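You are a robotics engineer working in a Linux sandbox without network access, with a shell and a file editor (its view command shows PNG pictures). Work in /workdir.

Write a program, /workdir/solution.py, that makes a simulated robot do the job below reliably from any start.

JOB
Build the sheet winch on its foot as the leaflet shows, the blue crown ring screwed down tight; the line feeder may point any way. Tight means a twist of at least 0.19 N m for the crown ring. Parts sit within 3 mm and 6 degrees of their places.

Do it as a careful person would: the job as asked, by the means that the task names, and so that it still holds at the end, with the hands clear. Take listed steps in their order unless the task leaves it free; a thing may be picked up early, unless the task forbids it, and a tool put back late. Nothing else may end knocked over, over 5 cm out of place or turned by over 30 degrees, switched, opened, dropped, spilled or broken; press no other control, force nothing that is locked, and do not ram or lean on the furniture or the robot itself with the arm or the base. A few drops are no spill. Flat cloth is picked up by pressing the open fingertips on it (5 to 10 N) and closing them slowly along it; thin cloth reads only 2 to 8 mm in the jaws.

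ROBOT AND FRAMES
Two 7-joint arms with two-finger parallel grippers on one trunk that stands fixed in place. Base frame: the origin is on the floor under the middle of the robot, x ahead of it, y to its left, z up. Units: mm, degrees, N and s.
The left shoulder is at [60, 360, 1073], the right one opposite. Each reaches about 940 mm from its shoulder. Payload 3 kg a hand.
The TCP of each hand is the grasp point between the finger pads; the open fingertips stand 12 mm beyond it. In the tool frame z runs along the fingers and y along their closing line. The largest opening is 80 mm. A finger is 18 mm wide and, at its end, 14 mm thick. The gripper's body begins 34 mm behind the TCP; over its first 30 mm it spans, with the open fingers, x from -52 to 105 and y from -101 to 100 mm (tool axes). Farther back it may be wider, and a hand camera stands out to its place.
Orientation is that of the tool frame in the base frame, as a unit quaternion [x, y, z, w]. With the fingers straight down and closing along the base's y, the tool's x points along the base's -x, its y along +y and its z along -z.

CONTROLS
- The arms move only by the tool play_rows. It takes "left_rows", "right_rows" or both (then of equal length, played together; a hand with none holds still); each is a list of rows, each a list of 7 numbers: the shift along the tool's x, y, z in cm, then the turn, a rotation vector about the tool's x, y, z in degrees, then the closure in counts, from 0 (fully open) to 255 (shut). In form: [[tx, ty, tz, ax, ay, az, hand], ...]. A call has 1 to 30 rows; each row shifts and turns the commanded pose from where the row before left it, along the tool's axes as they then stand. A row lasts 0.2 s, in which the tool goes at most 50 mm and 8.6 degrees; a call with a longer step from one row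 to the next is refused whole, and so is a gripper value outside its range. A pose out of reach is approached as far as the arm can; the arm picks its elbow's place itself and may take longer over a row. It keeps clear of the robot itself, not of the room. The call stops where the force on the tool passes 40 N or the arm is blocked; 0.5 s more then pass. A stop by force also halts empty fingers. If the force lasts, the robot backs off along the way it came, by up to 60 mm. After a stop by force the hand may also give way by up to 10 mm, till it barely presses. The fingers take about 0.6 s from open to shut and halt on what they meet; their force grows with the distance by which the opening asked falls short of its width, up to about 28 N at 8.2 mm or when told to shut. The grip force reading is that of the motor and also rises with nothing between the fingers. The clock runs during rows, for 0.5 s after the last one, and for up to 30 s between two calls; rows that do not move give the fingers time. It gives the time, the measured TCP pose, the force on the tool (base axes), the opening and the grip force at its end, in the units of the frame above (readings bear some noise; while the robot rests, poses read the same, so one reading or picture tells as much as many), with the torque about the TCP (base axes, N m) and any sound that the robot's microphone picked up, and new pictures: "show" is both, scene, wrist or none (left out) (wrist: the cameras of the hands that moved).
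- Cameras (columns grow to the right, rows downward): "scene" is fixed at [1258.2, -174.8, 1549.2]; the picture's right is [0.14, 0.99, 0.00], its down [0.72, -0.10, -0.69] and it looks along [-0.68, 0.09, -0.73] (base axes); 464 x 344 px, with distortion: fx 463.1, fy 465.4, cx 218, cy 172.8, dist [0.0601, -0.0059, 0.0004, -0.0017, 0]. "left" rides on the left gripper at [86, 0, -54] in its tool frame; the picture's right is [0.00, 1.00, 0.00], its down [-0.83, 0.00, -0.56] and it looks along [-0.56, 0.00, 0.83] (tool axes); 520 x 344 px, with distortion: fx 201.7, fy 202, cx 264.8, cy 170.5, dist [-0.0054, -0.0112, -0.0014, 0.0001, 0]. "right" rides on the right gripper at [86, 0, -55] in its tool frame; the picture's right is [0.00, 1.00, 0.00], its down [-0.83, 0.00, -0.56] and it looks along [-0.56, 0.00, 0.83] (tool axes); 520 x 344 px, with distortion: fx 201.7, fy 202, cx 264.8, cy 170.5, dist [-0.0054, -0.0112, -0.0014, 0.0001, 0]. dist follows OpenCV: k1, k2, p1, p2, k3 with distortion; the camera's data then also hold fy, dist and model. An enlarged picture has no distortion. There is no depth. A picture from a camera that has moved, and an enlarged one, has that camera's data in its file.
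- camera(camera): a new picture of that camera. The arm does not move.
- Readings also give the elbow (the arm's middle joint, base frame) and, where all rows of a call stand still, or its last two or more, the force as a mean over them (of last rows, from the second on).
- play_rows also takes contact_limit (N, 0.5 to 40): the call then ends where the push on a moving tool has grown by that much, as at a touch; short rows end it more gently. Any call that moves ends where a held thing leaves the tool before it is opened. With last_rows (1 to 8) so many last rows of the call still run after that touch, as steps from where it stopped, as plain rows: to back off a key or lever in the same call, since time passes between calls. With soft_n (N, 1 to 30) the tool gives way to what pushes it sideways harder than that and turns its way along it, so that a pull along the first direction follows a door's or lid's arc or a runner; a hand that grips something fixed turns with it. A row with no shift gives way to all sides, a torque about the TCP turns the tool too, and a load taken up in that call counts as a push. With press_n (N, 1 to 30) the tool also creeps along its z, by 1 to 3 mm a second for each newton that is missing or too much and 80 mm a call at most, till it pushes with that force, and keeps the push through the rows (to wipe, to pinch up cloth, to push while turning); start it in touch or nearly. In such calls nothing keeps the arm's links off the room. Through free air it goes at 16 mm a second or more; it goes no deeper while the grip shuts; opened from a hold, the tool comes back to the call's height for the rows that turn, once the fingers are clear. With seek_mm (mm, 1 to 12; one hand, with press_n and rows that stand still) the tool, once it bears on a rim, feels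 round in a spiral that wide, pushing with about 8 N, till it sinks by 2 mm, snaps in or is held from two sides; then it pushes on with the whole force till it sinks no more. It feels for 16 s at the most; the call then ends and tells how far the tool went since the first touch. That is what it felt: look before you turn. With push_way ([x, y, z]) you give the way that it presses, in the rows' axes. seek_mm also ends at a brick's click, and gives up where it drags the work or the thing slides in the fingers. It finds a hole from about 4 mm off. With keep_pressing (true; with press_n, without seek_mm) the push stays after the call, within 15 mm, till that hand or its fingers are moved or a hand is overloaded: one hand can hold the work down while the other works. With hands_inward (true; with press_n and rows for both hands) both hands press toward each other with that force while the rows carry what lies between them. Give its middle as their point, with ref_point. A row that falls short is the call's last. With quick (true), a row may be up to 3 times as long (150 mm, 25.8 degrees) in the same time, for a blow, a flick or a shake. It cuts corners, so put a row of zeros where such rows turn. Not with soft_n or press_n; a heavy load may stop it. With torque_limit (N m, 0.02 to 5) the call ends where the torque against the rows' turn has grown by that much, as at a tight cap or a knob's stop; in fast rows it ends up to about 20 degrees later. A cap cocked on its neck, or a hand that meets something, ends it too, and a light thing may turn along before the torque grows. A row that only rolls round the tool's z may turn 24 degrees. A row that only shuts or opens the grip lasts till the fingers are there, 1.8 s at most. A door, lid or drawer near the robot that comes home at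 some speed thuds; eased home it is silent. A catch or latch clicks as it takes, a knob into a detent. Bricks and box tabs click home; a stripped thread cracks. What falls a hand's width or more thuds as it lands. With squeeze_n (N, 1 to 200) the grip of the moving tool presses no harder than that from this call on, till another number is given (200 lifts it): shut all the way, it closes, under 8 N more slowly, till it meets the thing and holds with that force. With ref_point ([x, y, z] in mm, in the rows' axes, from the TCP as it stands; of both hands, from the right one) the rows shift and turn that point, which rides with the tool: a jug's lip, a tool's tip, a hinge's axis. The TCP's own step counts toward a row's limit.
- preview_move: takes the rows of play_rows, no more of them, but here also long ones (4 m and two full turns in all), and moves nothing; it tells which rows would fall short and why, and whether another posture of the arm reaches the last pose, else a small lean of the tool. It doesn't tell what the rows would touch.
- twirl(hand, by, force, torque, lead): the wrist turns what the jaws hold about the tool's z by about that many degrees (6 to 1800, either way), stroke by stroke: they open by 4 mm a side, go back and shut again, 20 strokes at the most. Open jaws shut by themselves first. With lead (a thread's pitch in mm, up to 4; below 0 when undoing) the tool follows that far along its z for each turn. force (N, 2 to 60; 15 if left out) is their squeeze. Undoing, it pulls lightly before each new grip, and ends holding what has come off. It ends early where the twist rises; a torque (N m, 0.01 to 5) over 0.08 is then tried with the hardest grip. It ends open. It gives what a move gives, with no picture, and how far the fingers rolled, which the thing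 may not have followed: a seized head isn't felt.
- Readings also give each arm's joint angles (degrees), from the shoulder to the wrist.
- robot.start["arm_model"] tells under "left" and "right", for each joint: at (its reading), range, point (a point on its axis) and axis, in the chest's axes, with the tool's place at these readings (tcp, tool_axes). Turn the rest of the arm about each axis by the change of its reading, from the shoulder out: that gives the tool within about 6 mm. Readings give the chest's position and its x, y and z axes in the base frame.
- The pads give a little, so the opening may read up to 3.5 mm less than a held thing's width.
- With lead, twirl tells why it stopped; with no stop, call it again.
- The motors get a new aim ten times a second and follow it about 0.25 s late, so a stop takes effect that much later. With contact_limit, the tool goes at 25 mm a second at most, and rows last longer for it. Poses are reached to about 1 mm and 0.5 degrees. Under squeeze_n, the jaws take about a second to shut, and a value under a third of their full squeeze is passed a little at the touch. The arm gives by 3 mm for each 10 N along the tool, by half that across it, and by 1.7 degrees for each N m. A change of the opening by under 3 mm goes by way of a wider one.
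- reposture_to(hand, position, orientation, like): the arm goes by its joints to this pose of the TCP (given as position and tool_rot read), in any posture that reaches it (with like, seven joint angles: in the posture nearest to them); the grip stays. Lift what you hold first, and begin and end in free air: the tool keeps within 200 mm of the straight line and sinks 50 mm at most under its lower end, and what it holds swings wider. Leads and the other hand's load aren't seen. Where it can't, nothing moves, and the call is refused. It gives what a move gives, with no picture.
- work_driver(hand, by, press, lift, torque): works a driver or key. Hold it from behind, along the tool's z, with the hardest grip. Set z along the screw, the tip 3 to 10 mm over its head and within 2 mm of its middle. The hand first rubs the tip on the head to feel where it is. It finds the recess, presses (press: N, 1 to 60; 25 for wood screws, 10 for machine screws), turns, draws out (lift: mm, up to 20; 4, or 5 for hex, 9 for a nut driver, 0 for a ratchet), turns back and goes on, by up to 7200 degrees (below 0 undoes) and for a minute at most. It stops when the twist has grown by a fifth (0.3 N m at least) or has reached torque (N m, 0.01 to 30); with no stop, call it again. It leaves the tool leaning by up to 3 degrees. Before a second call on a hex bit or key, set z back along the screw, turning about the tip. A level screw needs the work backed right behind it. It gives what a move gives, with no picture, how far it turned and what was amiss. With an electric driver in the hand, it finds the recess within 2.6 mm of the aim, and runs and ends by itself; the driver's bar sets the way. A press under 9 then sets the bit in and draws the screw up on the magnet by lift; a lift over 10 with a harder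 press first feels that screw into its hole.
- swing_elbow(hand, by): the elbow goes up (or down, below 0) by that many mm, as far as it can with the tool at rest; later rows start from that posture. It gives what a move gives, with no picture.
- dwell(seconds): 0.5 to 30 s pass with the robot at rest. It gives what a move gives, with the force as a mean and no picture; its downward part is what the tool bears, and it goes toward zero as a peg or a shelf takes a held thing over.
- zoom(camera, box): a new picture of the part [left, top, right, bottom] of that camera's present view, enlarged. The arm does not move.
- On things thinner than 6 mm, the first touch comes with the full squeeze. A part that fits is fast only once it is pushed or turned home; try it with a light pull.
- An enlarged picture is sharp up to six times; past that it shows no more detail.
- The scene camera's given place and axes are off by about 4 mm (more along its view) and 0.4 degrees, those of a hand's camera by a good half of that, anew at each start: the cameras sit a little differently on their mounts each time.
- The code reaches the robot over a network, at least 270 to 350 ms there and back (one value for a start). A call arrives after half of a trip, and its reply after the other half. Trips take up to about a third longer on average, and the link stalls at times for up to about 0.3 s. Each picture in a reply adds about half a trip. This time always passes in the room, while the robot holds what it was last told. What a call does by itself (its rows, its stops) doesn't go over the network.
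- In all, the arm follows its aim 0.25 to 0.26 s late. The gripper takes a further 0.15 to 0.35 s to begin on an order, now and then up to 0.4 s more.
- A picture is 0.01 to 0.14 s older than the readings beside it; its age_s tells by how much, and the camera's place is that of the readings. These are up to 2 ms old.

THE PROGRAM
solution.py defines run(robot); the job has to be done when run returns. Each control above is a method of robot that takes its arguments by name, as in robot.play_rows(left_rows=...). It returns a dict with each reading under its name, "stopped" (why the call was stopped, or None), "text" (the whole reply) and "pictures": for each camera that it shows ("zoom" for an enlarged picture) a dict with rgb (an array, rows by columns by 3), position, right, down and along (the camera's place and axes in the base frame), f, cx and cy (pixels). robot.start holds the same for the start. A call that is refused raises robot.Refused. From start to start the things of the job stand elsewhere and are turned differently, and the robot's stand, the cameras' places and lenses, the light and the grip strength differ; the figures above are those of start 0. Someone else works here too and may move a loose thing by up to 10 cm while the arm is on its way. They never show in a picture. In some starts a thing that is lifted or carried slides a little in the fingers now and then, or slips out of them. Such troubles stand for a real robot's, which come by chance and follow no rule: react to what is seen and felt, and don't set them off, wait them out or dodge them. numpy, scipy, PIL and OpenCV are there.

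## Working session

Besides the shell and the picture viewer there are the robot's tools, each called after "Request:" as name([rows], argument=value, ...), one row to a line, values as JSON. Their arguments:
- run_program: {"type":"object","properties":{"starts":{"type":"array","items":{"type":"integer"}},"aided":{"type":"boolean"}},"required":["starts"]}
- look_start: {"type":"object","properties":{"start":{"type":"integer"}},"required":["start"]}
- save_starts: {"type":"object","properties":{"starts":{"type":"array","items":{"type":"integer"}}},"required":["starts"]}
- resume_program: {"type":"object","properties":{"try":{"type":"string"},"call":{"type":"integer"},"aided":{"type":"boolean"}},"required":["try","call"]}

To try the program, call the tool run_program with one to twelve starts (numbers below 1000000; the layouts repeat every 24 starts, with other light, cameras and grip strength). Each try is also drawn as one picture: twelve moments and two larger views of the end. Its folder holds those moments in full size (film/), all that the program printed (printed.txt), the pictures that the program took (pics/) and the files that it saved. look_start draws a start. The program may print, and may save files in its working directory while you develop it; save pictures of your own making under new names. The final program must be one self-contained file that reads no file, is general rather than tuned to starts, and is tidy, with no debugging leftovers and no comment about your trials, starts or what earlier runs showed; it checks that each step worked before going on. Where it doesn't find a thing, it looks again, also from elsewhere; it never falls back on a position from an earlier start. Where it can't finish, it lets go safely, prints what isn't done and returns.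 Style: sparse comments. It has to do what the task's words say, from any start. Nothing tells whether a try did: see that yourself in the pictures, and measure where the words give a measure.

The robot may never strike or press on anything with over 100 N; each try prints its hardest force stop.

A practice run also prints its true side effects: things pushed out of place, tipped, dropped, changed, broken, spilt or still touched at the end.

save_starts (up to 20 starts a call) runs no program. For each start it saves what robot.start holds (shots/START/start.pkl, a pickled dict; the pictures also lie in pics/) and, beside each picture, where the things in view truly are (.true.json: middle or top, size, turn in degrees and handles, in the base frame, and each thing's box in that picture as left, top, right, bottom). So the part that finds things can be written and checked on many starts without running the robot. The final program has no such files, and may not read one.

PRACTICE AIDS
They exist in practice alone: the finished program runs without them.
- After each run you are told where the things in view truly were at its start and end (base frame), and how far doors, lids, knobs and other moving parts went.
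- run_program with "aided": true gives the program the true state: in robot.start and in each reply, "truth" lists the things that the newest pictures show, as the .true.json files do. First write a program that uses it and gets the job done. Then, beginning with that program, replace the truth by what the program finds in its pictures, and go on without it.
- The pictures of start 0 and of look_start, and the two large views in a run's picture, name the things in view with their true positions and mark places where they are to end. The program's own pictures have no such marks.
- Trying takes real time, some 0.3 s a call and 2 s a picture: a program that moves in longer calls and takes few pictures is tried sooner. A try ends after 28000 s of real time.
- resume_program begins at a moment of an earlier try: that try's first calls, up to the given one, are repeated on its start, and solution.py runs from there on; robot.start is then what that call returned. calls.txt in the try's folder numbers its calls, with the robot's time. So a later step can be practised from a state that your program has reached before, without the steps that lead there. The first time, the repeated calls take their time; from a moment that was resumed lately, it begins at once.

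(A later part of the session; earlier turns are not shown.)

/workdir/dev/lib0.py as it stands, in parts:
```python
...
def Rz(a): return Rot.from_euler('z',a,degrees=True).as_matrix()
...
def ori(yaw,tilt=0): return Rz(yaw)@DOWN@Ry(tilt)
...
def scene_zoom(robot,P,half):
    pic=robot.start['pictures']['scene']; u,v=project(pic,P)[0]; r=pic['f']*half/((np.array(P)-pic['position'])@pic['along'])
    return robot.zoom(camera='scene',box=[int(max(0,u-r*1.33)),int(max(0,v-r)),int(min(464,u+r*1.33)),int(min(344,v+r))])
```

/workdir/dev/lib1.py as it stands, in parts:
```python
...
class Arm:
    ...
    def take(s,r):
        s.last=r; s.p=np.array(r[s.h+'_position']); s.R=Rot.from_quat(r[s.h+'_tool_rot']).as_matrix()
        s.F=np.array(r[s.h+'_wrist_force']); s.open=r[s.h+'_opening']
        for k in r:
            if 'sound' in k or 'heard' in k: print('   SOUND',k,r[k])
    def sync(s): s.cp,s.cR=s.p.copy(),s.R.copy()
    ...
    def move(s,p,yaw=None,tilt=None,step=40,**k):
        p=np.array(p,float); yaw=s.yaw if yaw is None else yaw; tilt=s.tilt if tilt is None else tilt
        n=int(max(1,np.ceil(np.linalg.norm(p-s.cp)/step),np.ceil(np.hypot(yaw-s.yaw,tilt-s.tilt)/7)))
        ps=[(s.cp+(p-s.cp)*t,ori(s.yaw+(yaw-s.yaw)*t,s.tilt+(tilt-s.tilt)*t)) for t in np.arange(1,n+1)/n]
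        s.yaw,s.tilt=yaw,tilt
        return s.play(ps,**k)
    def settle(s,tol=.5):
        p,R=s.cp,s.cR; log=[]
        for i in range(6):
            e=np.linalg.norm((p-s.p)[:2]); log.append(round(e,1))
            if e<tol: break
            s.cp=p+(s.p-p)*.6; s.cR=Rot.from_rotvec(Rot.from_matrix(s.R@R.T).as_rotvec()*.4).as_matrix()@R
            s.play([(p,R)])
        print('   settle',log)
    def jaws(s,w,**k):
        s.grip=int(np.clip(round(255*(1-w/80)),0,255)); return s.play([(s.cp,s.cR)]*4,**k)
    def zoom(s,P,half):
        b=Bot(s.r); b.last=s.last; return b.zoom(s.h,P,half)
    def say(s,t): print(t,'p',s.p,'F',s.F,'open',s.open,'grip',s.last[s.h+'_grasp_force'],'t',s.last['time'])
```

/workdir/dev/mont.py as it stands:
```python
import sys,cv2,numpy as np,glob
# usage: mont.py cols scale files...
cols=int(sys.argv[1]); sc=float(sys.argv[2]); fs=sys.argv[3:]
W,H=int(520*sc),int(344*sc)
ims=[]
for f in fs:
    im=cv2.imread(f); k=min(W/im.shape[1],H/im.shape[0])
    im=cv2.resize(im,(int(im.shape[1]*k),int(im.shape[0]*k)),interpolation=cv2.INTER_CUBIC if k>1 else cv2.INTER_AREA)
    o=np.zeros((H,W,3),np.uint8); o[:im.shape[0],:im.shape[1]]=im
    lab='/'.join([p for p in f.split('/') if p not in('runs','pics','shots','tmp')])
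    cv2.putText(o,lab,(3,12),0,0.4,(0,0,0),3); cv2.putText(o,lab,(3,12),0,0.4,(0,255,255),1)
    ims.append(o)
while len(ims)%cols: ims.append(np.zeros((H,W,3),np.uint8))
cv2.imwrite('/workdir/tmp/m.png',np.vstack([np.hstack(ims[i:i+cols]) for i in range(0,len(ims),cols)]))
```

Request:
run_program(starts=[4], aided=true)

```text
start 4: the program crashed; ended at 262 s after 173 calls; force stops 0; side effects: none; picture: runs/008_start4/film.png
truly, at the start (base frame, mm): gear pin middle [408.0, 48.0, 738.0], turned 178.0 degrees; winch gear middle [329.0, 90.0, 732.0], turned -40.0 degrees; roller cage middle [427.0, -29.0, 736.0], turned -172.0 degrees; gear pin middle [481.0, -12.0, 738.0], turned 117.0 degrees; winch gear middle [436.0, -125.0, 732.0], turned -100.0 degrees; roller cage middle [457.0, 174.0, 736.0], turned 97.0 degrees; thrust ring middle [543.0, 208.0, 729.0], turned 177.0 degrees; bearing spacer middle [467.0, 51.0, 730.0], turned 119.0 degrees; winch drum middle [812.0, 133.0, 765.0], turned -19.0 degrees; tailing jaw middle [791.0, -123.0, 739.0], turned 4.0 degrees; line feeder middle [643.0, 215.0, 730.0], turned -89.0 degrees; drive shaft middle [614.0, -109.0, 799.0], turned 0.0 degrees; crown ring middle [828.0, -22.0, 734.0], turned 11.0 degrees; leaflet middle [676.0, 367.0, 858.0], turned -2.0 degrees; winch parts block middle [604.0, -109.0, 748.0], turned 0.0 degrees
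truly, at the end (base frame, mm): gear pin middle [573.0, 50.0, 750.0], turned -179.0 degrees; winch gear middle [646.0, 50.0, 754.0], turned -44.0 degrees; roller cage middle [610.0, 50.0, 817.0], turned -173.0 degrees; gear pin middle [647.0, 50.0, 750.0], turned 113.0 degrees; winch gear middle [573.0, 50.0, 754.0], turned -95.0 degrees; roller cage middle [610.0, 50.0, 785.0], turned 98.0 degrees; thrust ring middle [610.0, 50.0, 770.0], turned 176.0 degrees; bearing spacer middle [610.0, 50.0, 801.0], turned 119.0 degrees; winch drum middle [812.0, 133.0, 765.0], turned -19.0 degrees; tailing jaw middle [791.0, -123.0, 739.0], turned 4.0 degrees; line feeder middle [643.0, 215.0, 730.0], turned -89.0 degrees; drive shaft middle [614.0, -109.0, 799.0], turned 0.0 degrees; crown ring middle [828.0, -22.0, 734.0], turned 11.0 degrees; leaflet middle [676.0, 367.0, 858.0], turned -2.0 degrees; winch parts block middle [604.0, -109.0, 748.0], turned 0.0 degrees; pump housing middle [985.0, 2.0, 753.0], turned 0.0 degrees

===== bearing spacer
   settle [np.float64(0.7), np.float64(0.5)]
at p [467.   52.  739.3] F [ 0.1 -0.1  0. ] open 53.0 grip 0.1 t 204.4
shut p [467.   52.1 739.1] F [ 0.3 -0.2 -0.5] open 35.9 grip 27.1 t 206.4
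   settle [np.float64(1.3), np.float64(0.7), np.float64(1.1), np.float64(1.0), np.float64(0.7), np.float64(0.2)]
hover p [609.1  50.4 890.4] F [ 0.1 -0.6 -0.2] open 35.9 grip 26.7 t 216.5
   stopped: stopped in row 9 (left hand): the force on the tool changed by as much as was asked; the commanded pose now lies on the row's line, as far along as the tool got
down p [609.3  51.  861.9] F [2.8 2.1 0.5] open 35.9 grip 27.2 t 219.7
open p [609.2  50.1 861.8] F [-0.6  1.2  0.2] open 45.2 grip 0.1 t 222.2
[([610.0, 50.0, 801.0], 0)]
===== roller cage
   settle [np.float64(2.3), np.float64(1.3), np.float64(0.5)]
at p [426.8 -27.6 747.9] F [ 0.1 -0.1 -0.4] open 56.3 grip 0.1 t 233.7
shut p [426.7 -27.7 748.1] F [0.1 0.  0.6] open 39.1 grip 26.9 t 235.8
   settle [np.float64(1.4), np.float64(0.6), np.float64(0.8), np.float64(0.6), np.float64(0.7), np.float64(0.7)]
hover p [610.   50.7 897.7] F [-0.4 -0.6 -0.9] open 39.1 grip 27.2 t 246.9
down p [609.6  50.9 847.2] F [-0.1  4.5  0.9] open 39.1 grip 27.0 t 250.8
open p [609.6  50.9 846.9] F [-0.6  0.  -0.4] open 48.0 grip 0.0 t 253.7
[([610.0, 50.0, 817.0], 0), ([610.0, 50.0, 785.0], 0)]
===== winch drum
Traceback (most recent call last):
  File "solution.py", line 36, in run
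    job(L,'winch drum',(812,133),800,56,160,15,F,950,835,160,carry=980)
    ~~~^^^^^^^^^^^^^^^^^^^^^^^^^^^^^^^^^^^^^^^^^^^^^^^^^^^^^^^^^^^^^^^^
  File "solution.py", line 13, in job
    a.move([g[0],g[1],960],yaw,tilt); a.move(g+[0,0,30]); a.settle(); a.move(g,step=15,contact_limit=8); a.say('at')
                                                          ~~~~~~~~^^
  File "/workdir/dev/lib1.py", line 31, in settle
    s.play([(p,R)])
    ~~~~~~^^^^^^^^^
  File "/workdir/dev/lib1.py", line 16, in play
    r=s.r.play_rows(**{s.h+'_rows':rows[:30]},**k); rows=rows[30:]; s.take(r)
Refused: row 1 steps farther than a row can; nothing moved
```

```bash
cd /workdir; d=$(ls -d runs/*_start4 | tail -1); echo $d; cat $d/printed.txt | sed 's/np.float64//g' | cut -c1-200; python3 dev/mont.py 6 0.63 $(ls $d/pics/*zoom.png)
```

```text
runs/008_start4
===== gear pin
   settle [(0.8), (0.6), (0.9), (0.9), (0.5), (0.7)]
at p [404.7  50.2 753.6] F [ 0.4  0.8 -0.2] open 26.4 grip 0.1 t 19.0
shut p [404.6  50.3 753.7] F [-0.2  0.6  0.9] open 9.2 grip 27.0 t 21.0
   settle [(2.7), (0.2)]
hover p [569.3  52.  780.3] F [ 0.5 -0.7 -1.1] open 9.2 grip 26.9 t 27.6
   stopped: stopped in row 5 (right hand): the force on the tool changed by as much as was asked; the commanded pose now lies on the row's line, as far along as the tool got
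down p [569.4  53.  765.6] F [ 0.8  0.7 -0.6] open 9.2 grip 26.8 t 30.2
open p [569.1  51.9 765.9] F [ 1.2  1.  -0.6] open 17.9 grip 0.1 t 32.7
[([573.0, 50.0, 750.0], 0), ([481.0, -12.0, 738.0], 0)]
===== gear pin
   settle [(1.6), (0.8), (0.6), (0.9), (0.7), (0.3)]
at p [484.3  -9.  753.1] F [ 0.5 -0.3  0.6] open 25.8 grip 0.0 t 49.6
shut p [484.3  -9.1 753.2] F [0.  0.3 0.4] open 8.8 grip 27.3 t 51.6
   settle [(2.3), (0.8), (1.0), (0.9), (1.2), (0.6)]
hover p [649.9  51.5 780.6] F [-0.5  0.3 -1.1] open 8.8 grip 27.5 t 63.4
   stopped: stopped in row 5 (right hand): the force on the tool changed by as much as was asked; the commanded pose now lies on the row's line, as far along as the tool got
down p [649.8  52.5 765.5] F [0.5 0.4 0.6] open 8.8 grip 27.3 t 65.9
open p [649.3  52.2 765.5] F [-0.5 -0.2  0.1] open 18.1 grip 0.1 t 68.4
[([573.0, 50.0, 750.0], 0), ([647.0, 50.0, 750.0], 0)]
===== winch gear
   settle [(1.3), (0.6), (0.5), (0.6), (0.7), (0.5)]
at p [ 433.5 -122.4  739.8] F [ 0.5 -0.5  0. ] open 53.9 grip 0.1 t 86.4
shut p [ 433.5 -122.5  739.6] F [-0.2 -0.3  0.3] open 37.5 grip 26.7 t 88.5
   settle [(2.2), (1.2), (0.4)]
hover p [567.8  52.4 782.8] F [ 0.1  0.3 -1.7] open 37.5 grip 26.8 t 96.3
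down p [568.5  51.7 763. ] F [ 1.9  1.6 -0.6] open 37.5 grip 27.2 t 98.6
open p [568.   50.8 762.7] F [ 0.4 -0.2 -0.3] open 46.7 grip 0.1 t 101.1
[([329.0, 90.0, 732.0], 0), ([573.0, 50.0, 754.0], 0)]
===== winch gear
   settle [(2.5), (0.1)]
at p [332.   93.3 741.2] F [ 0.6  0.2 -0.7] open 54.1 grip 0.0 t 114.1
shut p [331.8  92.6 741.3] F [ 0.5 -0.6 -1.3] open 36.8 grip 27.3 t 116.5
   settle [(0.6), (0.5)]
hover p [650.1  52.1 781.8] F [ 0.4  0.4 -0.5] open 36.8 grip 27.1 t 124.0
down p [649.6  52.2 763.2] F [ 0.3 -0.5  1.1] open 36.8 grip 27.2 t 126.2
open p [649.5  52.4 762.2] F [ 0.3 -0.5  0.2] open 45.9 grip 0.2 t 128.8
[([646.0, 50.0, 754.0], 0), ([573.0, 50.0, 754.0], 0)]
===== thrust ring
   settle [(1.0), (1.0), (0.3)]
at p [542.6 208.7 739.6] F [-0.1  0.5 -0.5] open 65.9 grip 0.1 t 146.8
shut p [542.8 209.  739.8] F [0.2 0.3 0.4] open 48.5 grip 27.6 t 148.8
   settle [(2.2), (0.5), (0.6), (0.5), (1.0), (0.6)]
hover p [609.5  50.9 889.3] F [0.9 0.1 0.3] open 48.5 grip 26.9 t 160.1
down p [609.9  50.3 846.6] F [ 0.2  0.  -0.6] open 48.5 grip 26.8 t 163.6
open p [609.5  50.3 846.5] F [ 0.1 -0.2  0.3] open 58.0 grip 0.0 t 165.9
[([610.0, 50.0, 770.0], 0)]
===== roller cage
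   settle [(0.6), (0.4)]
at p [456.9 175.5 748.5] F [0.  0.4 0.3] open 55.8 grip 0.2 t 176.8
shut p [456.6 175.8 748.6] F [ 0.4  0.3 -0.2] open 39.0 grip 27.4 t 178.8
   settle [(0.6), (0.5), (0.5), (0.7), (0.3)]
hover p [609.3  50.8 897.8] F [-1.6 -0.3 -0.2] open 39.0 grip 27.1 t 187.9
down p [609.7  51.2 846.5] F [2.1 0.6 0.3] open 39.0 grip 27.0 t 191.8
open p [609.3  50.8 846.1] F [ 0.6 -0.1 -0.2] open 47.9 grip 0.1 t 194.3
[([427.0, -29.0, 736.0], 0), ([610.0, 50.0, 785.0], 0)]
===== bearing spacer
   settle [(0.7), (0.5)]
at p [467.   52.  739.3] F [ 0.1 -0.1  0. ] open 53.0 grip 0.1 t 204.4
shut p [467.   52.1 739.1] F [ 0.3 -0.2 -0.5] open 35.9 grip 27.1 t 206.4
   settle [(1.3), (0.7), (1.1), (1.0), (0.7), (0.2)]
hover p [609.1  50.4 890.4] F [ 0.1 -0.6 -0.2] open 35.9 grip 26.7 t 216.5
   stopped: stopped in row 9 (left hand): the force on the tool changed by as much as was asked; the commanded pose now lies on the row's line, as far along as the tool got
down p [609.3  51.  861.9] F [2.8 2.1 0.5] open 35.9 grip 27.2 t 219.7
open p [609.2  50.1 861.8] F [-0.6  1.2  0.2] open 45.2 grip 0.1 t 222.2
[([610.0, 50.0, 801.0], 0)]
===== roller cage
   settle [(2.3), (1.3), (0.5)]
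at p [426.8 -27.6 747.9] F [ 0.1 -0.1 -0.4] open 56.3 grip 0.1 t 233.7
shut p [426.7 -27.7 748.1] F [0.1 0.  0.6] open 39.1 grip 26.9 t 235.8
   settle [(1.4), (0.6), (0.8), (0.6), (0.7), (0.7)]
hover p [610.   50.7 897.7] F [-0.4 -0.6 -0.9] open 39.1 grip 27.2 t 246.9
down p [609.6  50.9 847.2] F [-0.1  4.5  0.9] open 39.1 grip 27.0 t 250.8
open p [609.6  50.9 846.9] F [-0.6  0.  -0.4] open 48.0 grip 0.0 t 253.7
[([610.0, 50.0, 817.0], 0), ([610.0, 50.0, 785.0], 0)]
===== winch drum
Traceback (most recent call last):
  File "solution.py", line 36, in run
    job(L,'winch drum',(812,133),800,56,160,15,F,950,835,160,carry=980)
    ~~~^^^^^^^^^^^^^^^^^^^^^^^^^^^^^^^^^^^^^^^^^^^^^^^^^^^^^^^^^^^^^^^^
  File "solution.py", line 13, in job
    a.move([g[0],g[1],960],yaw,tilt); a.move(g+[0,0,30]); a.settle(); a.move(g,step=15,contact_limit=8); a.say('at')
                                                          ~~~~~~~~^^
  File "/workdir/dev/lib1.py", line 31, in settle
    s.play([(p,R)])
    ~~~~~~^^^^^^^^^
  File "/workdir/dev/lib1.py", line 16, in play
    r=s.r.play_rows(**{s.h+'_rows':rows[:30]},**k); rows=rows[30:]; s.take(r)
Refused: row 1 steps farther than a row can; nothing moved
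```

View /workdir/tmp/m.png

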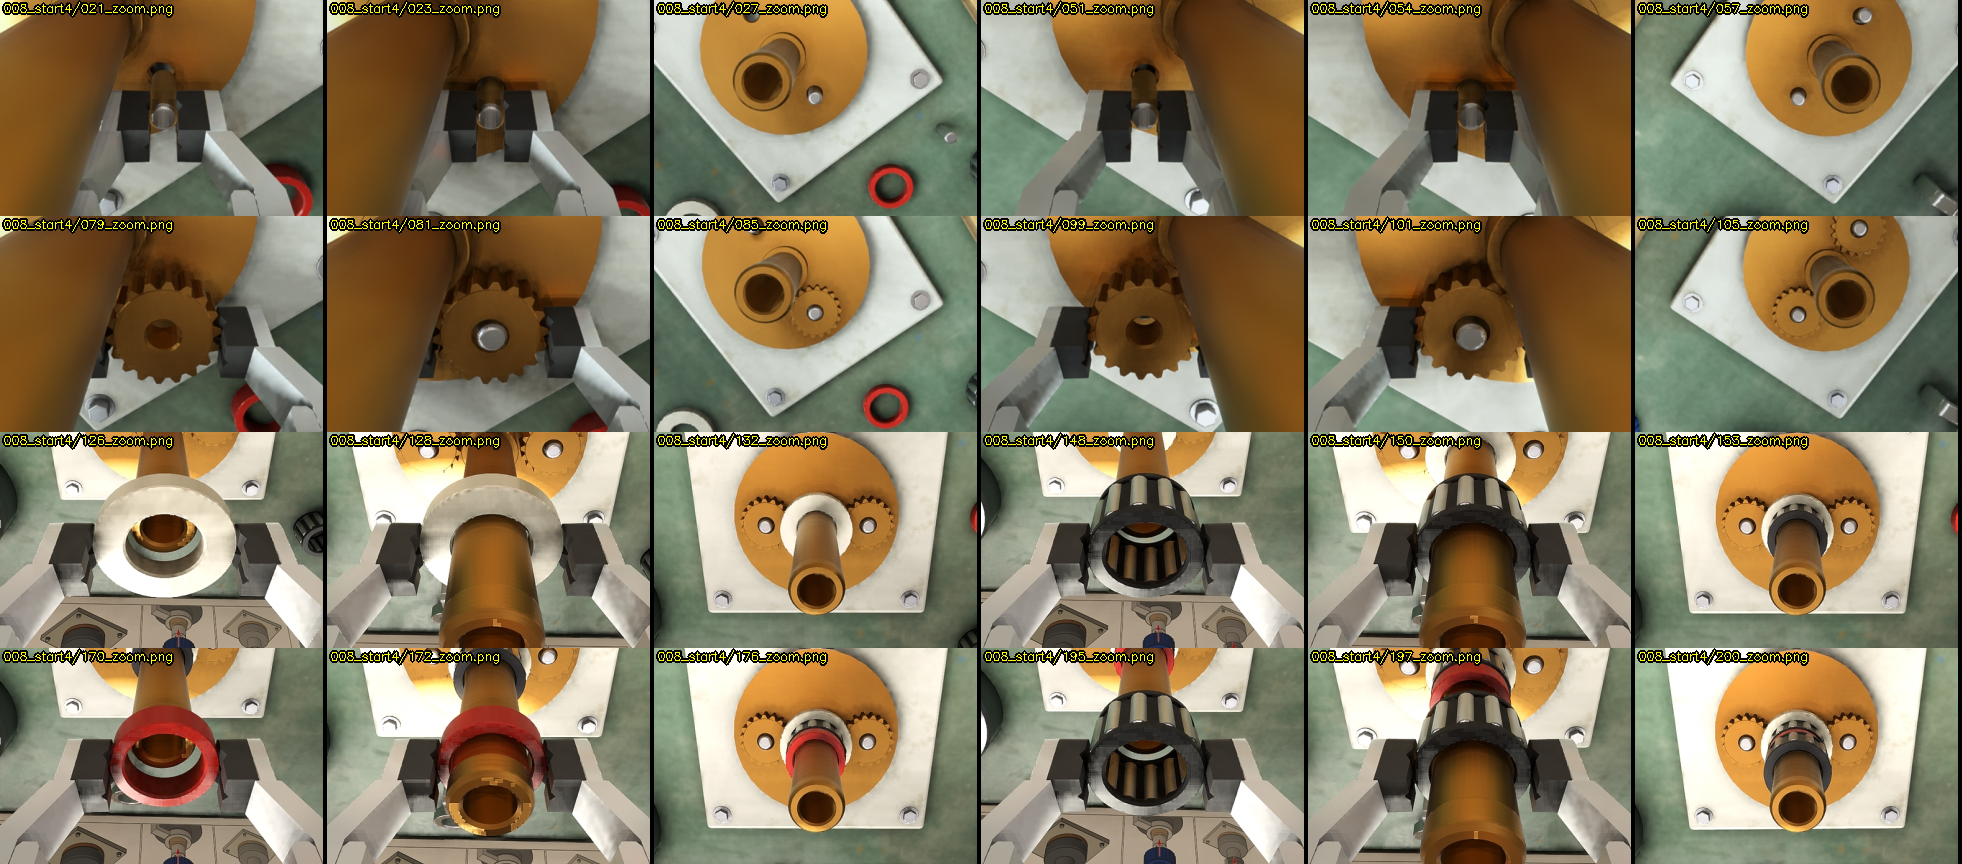

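```bash
cd /workdir
tail -8 runs/008_start4/calls.txt
cat > solution.py <<'EOF'
import sys; sys.path.insert(0,'/workdir/dev')
from lib1 import *
def run(robot):
    L,R=Arm(robot,'left'),Arm(robot,'right')
    print(robot.start['text'])
EOF
```

```text
165 250.8 s play_rows
166 251.1 s zoom
167 253.7 s play_rows
168 255.5 s play_rows
169 255.8 s zoom
170 257.4 s play_rows
171 259.9 s play_rows
172 261.5 s play_rows
```

Request:
resume_program(try="008_start4", call=172)

```text
start 4: the program ran to its end; ended at 261 s after 0 calls; force stops 0; side effects: none; picture: runs/009_start4/film.png
truly, at the start (base frame, mm): gear pin middle [408.0, 48.0, 738.0], turned 178.0 degrees; winch gear middle [329.0, 90.0, 732.0], turned -40.0 degrees; roller cage middle [427.0, -29.0, 736.0], turned -172.0 degrees; gear pin middle [481.0, -12.0, 738.0], turned 117.0 degrees; winch gear middle [436.0, -125.0, 732.0], turned -100.0 degrees; roller cage middle [457.0, 174.0, 736.0], turned 97.0 degrees; thrust ring middle [543.0, 208.0, 729.0], turned 177.0 degrees; bearing spacer middle [467.0, 51.0, 730.0], turned 119.0 degrees; winch drum middle [812.0, 133.0, 765.0], turned -19.0 degrees; tailing jaw middle [791.0, -123.0, 739.0], turned 4.0 degrees; line feeder middle [643.0, 215.0, 730.0], turned -89.0 degrees; drive shaft middle [614.0, -109.0, 799.0], turned 0.0 degrees; crown ring middle [828.0, -22.0, 734.0], turned 11.0 degrees; leaflet middle [676.0, 367.0, 858.0], turned -2.0 degrees; winch parts block middle [604.0, -109.0, 748.0], turned 0.0 degrees
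truly, at the end (base frame, mm): gear pin middle [573.0, 50.0, 751.0], turned 178.0 degrees; winch gear middle [646.0, 50.0, 754.0], turned -44.0 degrees; roller cage middle [610.0, 51.0, 817.0], turned -167.0 degrees; gear pin middle [646.0, 50.0, 751.0], turned 116.0 degrees; winch gear middle [572.0, 49.0, 754.0], turned -95.0 degrees; roller cage middle [610.0, 50.0, 785.0], turned 98.0 degrees; thrust ring middle [610.0, 50.0, 770.0], turned 173.0 degrees; bearing spacer middle [610.0, 51.0, 801.0], turned 120.0 degrees; winch drum middle [812.0, 133.0, 765.0], turned -19.0 degrees; tailing jaw middle [791.0, -123.0, 739.0], turned 4.0 degrees; line feeder middle [643.0, 215.0, 730.0], turned -89.0 degrees; drive shaft middle [614.0, -109.0, 799.0], turned 0.0 degrees; crown ring middle [828.0, -22.0, 734.0], turned 11.0 degrees; leaflet middle [676.0, 367.0, 858.0], turned -2.0 degrees; winch parts block middle [604.0, -109.0, 748.0], turned 0.0 degrees; pump housing middle [985.0, 2.0, 753.0], turned 0.0 degrees
time: 260.4
left_position: [733.1, 105.8, 874.6]
left_tool_rot: [0.912, -0.395, 0.104, 0.049]
left_wrist_force: [-0.4, 0.3, -0.2]
left_torque: [0.0, 0.01, -0.06]
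left_opening: 72.2
left_grasp_force: 0.0
left_joint angles: [72.3, 76.7, -77.9, 90.6, 88.9, 72.6, 114.5]
left_elbow: [232.7, 88.0, 1127.6]
right_position: [329.3, -428.7, 1200.7]
right_tool_rot: [0.0, 1.0, 0.0, -0.002]
right_wrist_force: [-0.8, 0.5, -0.1]
right_torque: [0.05, -0.01, 0.0]
right_opening: 46.1
right_grasp_force: 0.0
right_joint angles: [1.3, -52.4, -9.9, 142.5, -7.9, 89.7, -4.6]
right_elbow: [-139.0, -380.0, 1329.3]
left joints allow a turn about the tool's z of: [320.0, 0.0]
chest position: [0.1, 0.0, 1072.9]
chest axes: [[1.0, 0.0, 0.0], [0.0, 1.0, 0.0], [0.0, 0.0, 1.0]]
```

```bash
cd /workdir; cat > solution.py <<'EOF'
import sys; sys.path.insert(0,'/workdir/dev')
from lib1 import *
def run(robot):
    L,R=Arm(robot,'left'),Arm(robot,'right')
    park={'left':[330,430,1200],'right':[330,-430,1200]}
    F=np.array([609.8,50,0])
    r=robot.reposture_to(hand='left',position=[500,200,1100],orientation=[0,1,0,0],like=[10,0,5,110,0,70,15]); print(r['text'][:300]); L.take(r); L.sync()
    seen=set(r)
    def job(a,name,xy,zg,w,yaw,tilt,goal,z0,z1,gyaw,fwd=0,carry=930,gtilt=None,rel=True):
        print('=====',name)
        gtilt=tilt if gtilt is None else gtilt
        def tcp(P,yaw,tilt): return np.array(P,float)-ori(yaw,tilt)@[0,0,6]+Rz(yaw)@[fwd,0,0]
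        a.grip=int(255*(1-min(80,w+16)/80))
        a.move([a.cp[0],a.cp[1],max(a.cp[2],960)])
        g=tcp([*xy,zg],yaw,tilt)
        a.move([g[0],g[1],960],yaw,tilt); a.move(g+[0,0,30]); a.settle(); a.zoom([*xy,zg],45); a.move(g,step=15,contact_limit=8); a.say('at')
        a.jaws(0); a.say('shut')
        a.move([g[0],g[1],carry],step=30); a.say('up')
        t=tcp([goal[0],goal[1],z0],gyaw,gtilt)
        a.move([t[0],t[1],carry],gyaw,gtilt); a.move(t); a.settle(); a.say('hover')
        r=a.zoom(a.p+a.R@[0,0,12+50*('shaft' in name)],38+40*('shaft' in name or 'drum' in name))
        print([(t['centre'],t['tilt']) for t in r['truth'] if t['name']==name])
        r=a.move(t+[0,0,z1-z0],step=4,contact_limit=10); a.say('down')
        a.zoom(a.p+a.R@[0,0,12],48)
        if not rel: return
        r=a.jaws(min(80,w+8)); a.say('open'); print(set(r)-seen)
        a.move([a.cp[0],a.cp[1],960],step=25)
        r=a.zoom([goal[0],goal[1],830],60)
        print([(t['centre'],t['tilt']) for t in r['truth'] if t['name']==name])
    job(L,'winch drum',(812,133),800,58,-180,15,F,952,835,-160,carry=980)
    L.move(park['left'],0,0)
    job(R,'tailing jaw',(791,-123),749,44,180,15,F,899,840,180)
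    R.move(park['right'],0,0)
    job(L,'line feeder',(643,228),736,42,-89,-5,F,884,840,-89,gtilt=15)
    L.move(park['left'],0,0)
    job(R,'drive shaft',(614,-109),862,21,90,0,F,1012,860,90,carry=1020)
    job(R,'crown ring',(828,-22),737,48,180,20,F,890,850,180)
    R.move([610,50,960],90,0)
    R.jaws(70)
    R.zoom([610,50,865],40)
    scene_zoom(robot,[610,50,840],50)
EOF
```

```text
(no output)
```

Request:
resume_program(try="008_start4", call=169, aided=true)

```text
start 4: the program crashed; ended at 451 s after 119 calls; force stops 0; side effects: none; picture: runs/010_start4/film.png
truly, at the start (base frame, mm): gear pin middle [408.0, 48.0, 738.0], turned 178.0 degrees; winch gear middle [329.0, 90.0, 732.0], turned -40.0 degrees; roller cage middle [427.0, -29.0, 736.0], turned -172.0 degrees; gear pin middle [481.0, -12.0, 738.0], turned 117.0 degrees; winch gear middle [436.0, -125.0, 732.0], turned -100.0 degrees; roller cage middle [457.0, 174.0, 736.0], turned 97.0 degrees; thrust ring middle [543.0, 208.0, 729.0], turned 177.0 degrees; bearing spacer middle [467.0, 51.0, 730.0], turned 119.0 degrees; winch drum middle [812.0, 133.0, 765.0], turned -19.0 degrees; tailing jaw middle [791.0, -123.0, 739.0], turned 4.0 degrees; line feeder middle [643.0, 215.0, 730.0], turned -89.0 degrees; drive shaft middle [614.0, -109.0, 799.0], turned 0.0 degrees; crown ring middle [828.0, -22.0, 734.0], turned 11.0 degrees; leaflet middle [676.0, 367.0, 858.0], turned -2.0 degrees; winch parts block middle [604.0, -109.0, 748.0], turned 0.0 degrees
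truly, at the end (base frame, mm): gear pin middle [573.0, 50.0, 751.0], turned 178.0 degrees; roller cage middle [610.0, 50.0, 817.0], turned -166.0 degrees; gear pin middle [646.0, 50.0, 751.0], turned 116.0 degrees; winch gear middle [572.0, 49.0, 754.0], turned -95.0 degrees; roller cage middle [610.0, 50.0, 785.0], turned 98.0 degrees; thrust ring middle [610.0, 51.0, 770.0], turned 173.0 degrees; bearing spacer middle [610.0, 50.0, 801.0], turned 120.0 degrees; winch drum middle [610.0, 51.0, 789.0], turned 1.0 degrees; tailing jaw middle [611.0, 50.0, 842.0], turned 4.0 degrees; line feeder middle [627.0, 214.0, 730.0], turned -109.0 degrees; drive shaft middle [610.0, 51.0, 817.0], turned 0.0 degrees; crown ring middle [610.0, 50.0, 879.0], turned 12.0 degrees; winch parts block middle [604.0, -109.0, 748.0], turned 0.0 degrees; leaflet middle [678.0, 390.0, 858.0], turned -2.0 degrees; pump housing middle [985.0, 2.0, 753.0], turned 0.0 degrees
 drive shaft
   settle [np.float64(2.9), np.float64(0.8), np.float64(0.4)]
at p [ 614.6 -109.5  868.6] F [-0.3 -0.4  0. ] open 37.6 grip 0.1 t 387.8
shut p [ 614.7 -109.3  868.5] F [-0.2  0.7  0. ] open 20.6 grip 27.2 t 389.8
up p [ 613.5 -111.4 1018.7] F [-0.5  0.  -2.2] open 20.6 grip 27.3 t 391.8
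   settle [np.float64(1.8), np.float64(1.3), np.float64(0.9), np.float64(0.7), np.float64(0.6), np.float64(0.5)]
hover p [ 610.3   51.  1018.4] F [ 0.5  0.  -2.6] open 20.6 grip 26.9 t 400.6
[([610.0, 52.0, 949.0], 0)]
   stopped: stopped in row 5 (right hand): the force on the tool changed by as much as was asked; the commanded pose now lies on the row's line, as far along as the tool got
down p [610.3  50.3 886.5] F [ 0.  -0.4  0.6] open 20.6 grip 27.1 t 409.7
open p [609.6  51.2 886.5] F [-0.7  1.1  0.5] open 28.8 grip 0.0 t 412.2
{"right joints allow a turn about the tool's z of", 'right_mean force', 'left_mean force'}
[([610.0, 51.0, 817.0], 0)]
===== crown ring
   settle [np.float64(1.7), np.float64(0.7), np.float64(0.7), np.float64(0.7), np.float64(0.5), np.float64(0.6)]
at p [825.3 -21.  743. ] F [ 0.4 -0.2  0.9] open 64.5 grip 0.1 t 429.6
shut p [825.3 -21.2 742.9] F [ 0.3  1.2 -0.6] open 46.2 grip 27.1 t 431.6
up p [824.7 -24.2 930.7] F [ 1.   0.2 -0.5] open 46.2 grip 26.8 t 433.8
   settle [np.float64(0.8), np.float64(0.2)]
hover p [607.7  49.8 895.3] F [ 0.  -1.1 -0.5] open 46.2 grip 26.7 t 438.0
[([610.0, 50.0, 887.0], 0)]
   stopped: stopped in row 5 (right hand): the force on the tool changed by as much as was asked; the commanded pose now lies on the row's line, as far along as the tool got
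down p [608.   50.4 888.1] F [-0.7 -0.5  0.6] open 46.4 grip 27.2 t 440.3
open p [608.   50.3 888.2] F [ 0.5 -0.4  0.3] open 56.6 grip 0.0 t 442.8
{"right joints allow a turn about the tool's z of", 'right_mean force', 'left_mean force'}
[([610.0, 50.0, 879.0], 0)]
Traceback (most recent call last):
  File "solution.py", line 41, in run
    scene_zoom(robot,[610,50,840],50)
    ~~~~~~~~~~^^^^^^^^^^^^^^^^^^^^^^^
  File "/workdir/dev/lib0.py", line 54, in scene_zoom
    pic=robot.start['pictures']['scene']; u,v=project(pic,P)[0]; r=pic['f']*half/((np.array(P)-pic['position'])@pic['along'])
        ~~~~~~~~~~~~~~~~~~~~~~~^^^^^^^^^
KeyError: 'scene'
```

```bash
cd /workdir; d=$(ls -d runs/*_start4 | tail -1); echo $d; cat $d/printed.txt | sed 's/np.float64//g' | grep -v settle| cut -c1-160; python3 dev/mont.py 6 0.63 $(ls $d/pics/*zoom.png | tail -22)
```

```text
runs/010_start4
time: 257.6
left_position: [500.1, 200.8, 1100.9]
left_tool_rot: [0.0, 1.0, -0.003, -0.001]
left_wrist_force: [0.1, 0.1, 1.2]
left_torque: [0.02, -0.01, -0.02]
left_opening: 48.4
left_grasp_force: 0.1
left_joint angles: [12.3, -15.0, 7.0, 130.6, 2.3, 64.4, 18.0]
left_elbow: [53.5, 353.3, 1402.5]
rig
===== winch drum
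at p [810.1 134.2 805. ] F [ 0.3 -0.8 -0.3] open 74.4 grip 0.1 t 270.4
shut p [810.1 134.2 805.1] F [ 0.  -1.6  0.3] open 56.2 grip 27.0 t 272.4
up p [808.3 130.3 976.8] F [-0.5  0.  -5.3] open 56.2 grip 27.2 t 274.4
hover p [608.6  49.1 957. ] F [-0.5  0.9 -5.3] open 56.2 grip 27.3 t 280.6
[([611.0, 50.0, 917.0], 0)]
down p [608.1  50.3 840.3] F [-2.  -0.1 -1.5] open 56.2 grip 27.2 t 287.9
open p [608.1  50.3 840.3] F [0.  0.3 3.1] open 66.1 grip 0.1 t 290.2
{'right_mean force', 'left_mean force', "left joints allow a turn about the tool's z of"}
[([610.0, 51.0, 789.0], 0)]
===== tailing jaw
at p [ 790.1 -122.7  757.1] F [-1.4 -0.7  3.9] open 59.9 grip 0.1 t 312.8
shut p [ 790.2 -122.6  757.6] F [0.5 1.1 5.3] open 43.0 grip 26.8 t 314.8
up p [ 789.5 -124.   929.2] F [-0.9  0.5 -1.7] open 43.0 grip 26.8 t 316.8
hover p [608.   50.3 904.9] F [-0.4  0.1 -0.5] open 43.0 grip 26.9 t 323.3
[([609.0, 50.0, 886.0], 1)]
   stopped: stopped in row 14 (right hand): the force on the tool changed by as much as was asked; the commanded pose now lies on the row's line, as far along a
down p [609.2  50.  861.7] F [-1.6  1.   0.9] open 43.0 grip 27.0 t 327.3
open p [609.2  50.  861.6] F [ 0.9 -0.5  0. ] open 52.3 grip 0.1 t 329.8
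{"right joints allow a turn about the tool's z of", 'right_mean force', 'left_mean force'}
[([611.0, 50.0, 842.0], 0)]
===== line feeder
   stopped: stopped in row 2 (left hand): the force on the tool changed by as much as was asked; the commanded pose now lies on the row's line, as far along as 
at p [643.4 226.3 751.1] F [-0.5 -0.4 -0.2] open 58.1 grip 0.1 t 353.5
shut p [643.5 227.6 751.7] F [-0.2 -0.7 -0.3] open 41.1 grip 26.6 t 355.5
   stopped: stopped in row 3 (left hand): the held thing left the tool; the commanded pose is now the measured one
up p [645.3 227.8 794.3] F [0.1 0.7 1.1] open 0.0 grip 21.0 t 356.8
hover p [609.2  48.3 889.9] F [0.9 0.2 0. ] open 0.0 grip 21.0 t 366.1
[([627.0, 214.0, 730.0], 20)]
   stopped: stopped in row 3 (left hand): the force on the tool changed by as much as was asked; the commanded pose now lies on the row's line, as far along as 
down p [609.4  48.1 887.3] F [0.2 0.3 0. ] open 0.0 grip 21.5 t 368.1
open p [609.1  48.2 887.1] F [ 0.3 -0.1 -0.6] open 50.3 grip 0.1 t 370.8
{'right_mean force', 'left_mean force', "left joints allow a turn about the tool's z of"}
[([627.0, 214.0, 730.0], 20)]
===== drive shaft
at p [ 614.6 -109.5  868.6] F [-0.3 -0.4  0. ] open 37.6 grip 0.1 t 387.8
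shut p [ 614.7 -109.3  868.5] F [-0.2  0.7  0. ] open 20.6 grip 27.2 t 389.8
up p [ 613.5 -111.4 1018.7] F [-0.5  0.  -2.2] open 20.6 grip 27.3 t 391.8
hover p [ 610.3   51.  1018.4] F [ 0.5  0.  -2.6] open 20.6 grip 26.9 t 400.6
[([610.0, 52.0, 949.0], 0)]
   stopped: stopped in row 5 (right hand): the force on the tool changed by as much as was asked; the commanded pose now lies on the row's line, as far along as
down p [610.3  50.3 886.5] F [ 0.  -0.4  0.6] open 20.6 grip 27.1 t 409.7
open p [609.6  51.2 886.5] F [-0.7  1.1  0.5] open 28.8 grip 0.0 t 412.2
{"right joints allow a turn about the tool's z of", 'right_mean force', 'left_mean force'}
[([610.0, 51.0, 817.0], 0)]
===== crown ring
at p [825.3 -21.  743. ] F [ 0.4 -0.2  0.9] open 64.5 grip 0.1 t 429.6
shut p [825.3 -21.2 742.9] F [ 0.3  1.2 -0.6] open 46.2 grip 27.1 t 431.6
up p [824.7 -24.2 930.7] F [ 1.   0.2 -0.5] open 46.2 grip 26.8 t 433.8
hover p [607.7  49.8 895.3] F [ 0.  -1.1 -0.5] open 46.2 grip 26.7 t 438.0
[([610.0, 50.0, 887.0], 0)]
   stopped: stopped in row 5 (right hand): the force on the tool changed by as much as was asked; the commanded pose now lies on the row's line, as far along as
down p [608.   50.4 888.1] F [-0.7 -0.5  0.6] open 46.4 grip 27.2 t 440.3
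open p [608.   50.3 888.2] F [ 0.5 -0.4  0.3] open 56.6 grip 0.0 t 442.8
{"right joints allow a turn about the tool's z of", 'right_mean force', 'left_mean force'}
[([610.0, 50.0, 879.0], 0)]
Traceback (most recent call last):
  File "solution.py", line 41, in run
    scene_zoom(robot,[610,50,840],50)
    ~~~~~~~~~~^^^^^^^^^^^^^^^^^^^^^^^
  File "/workdir/dev/lib0.py", line 54, in scene_zoom
    pic=robot.start['pictures']['scene']; u,v=project(pic,P)[0]; r=pic['f']*half/((np.array(P)-pic['position'])@pic['along'])
        ~~~~~~~~~~~~~~~~~~~~~~~^^^^^^^^^
KeyError: 'scene'
```

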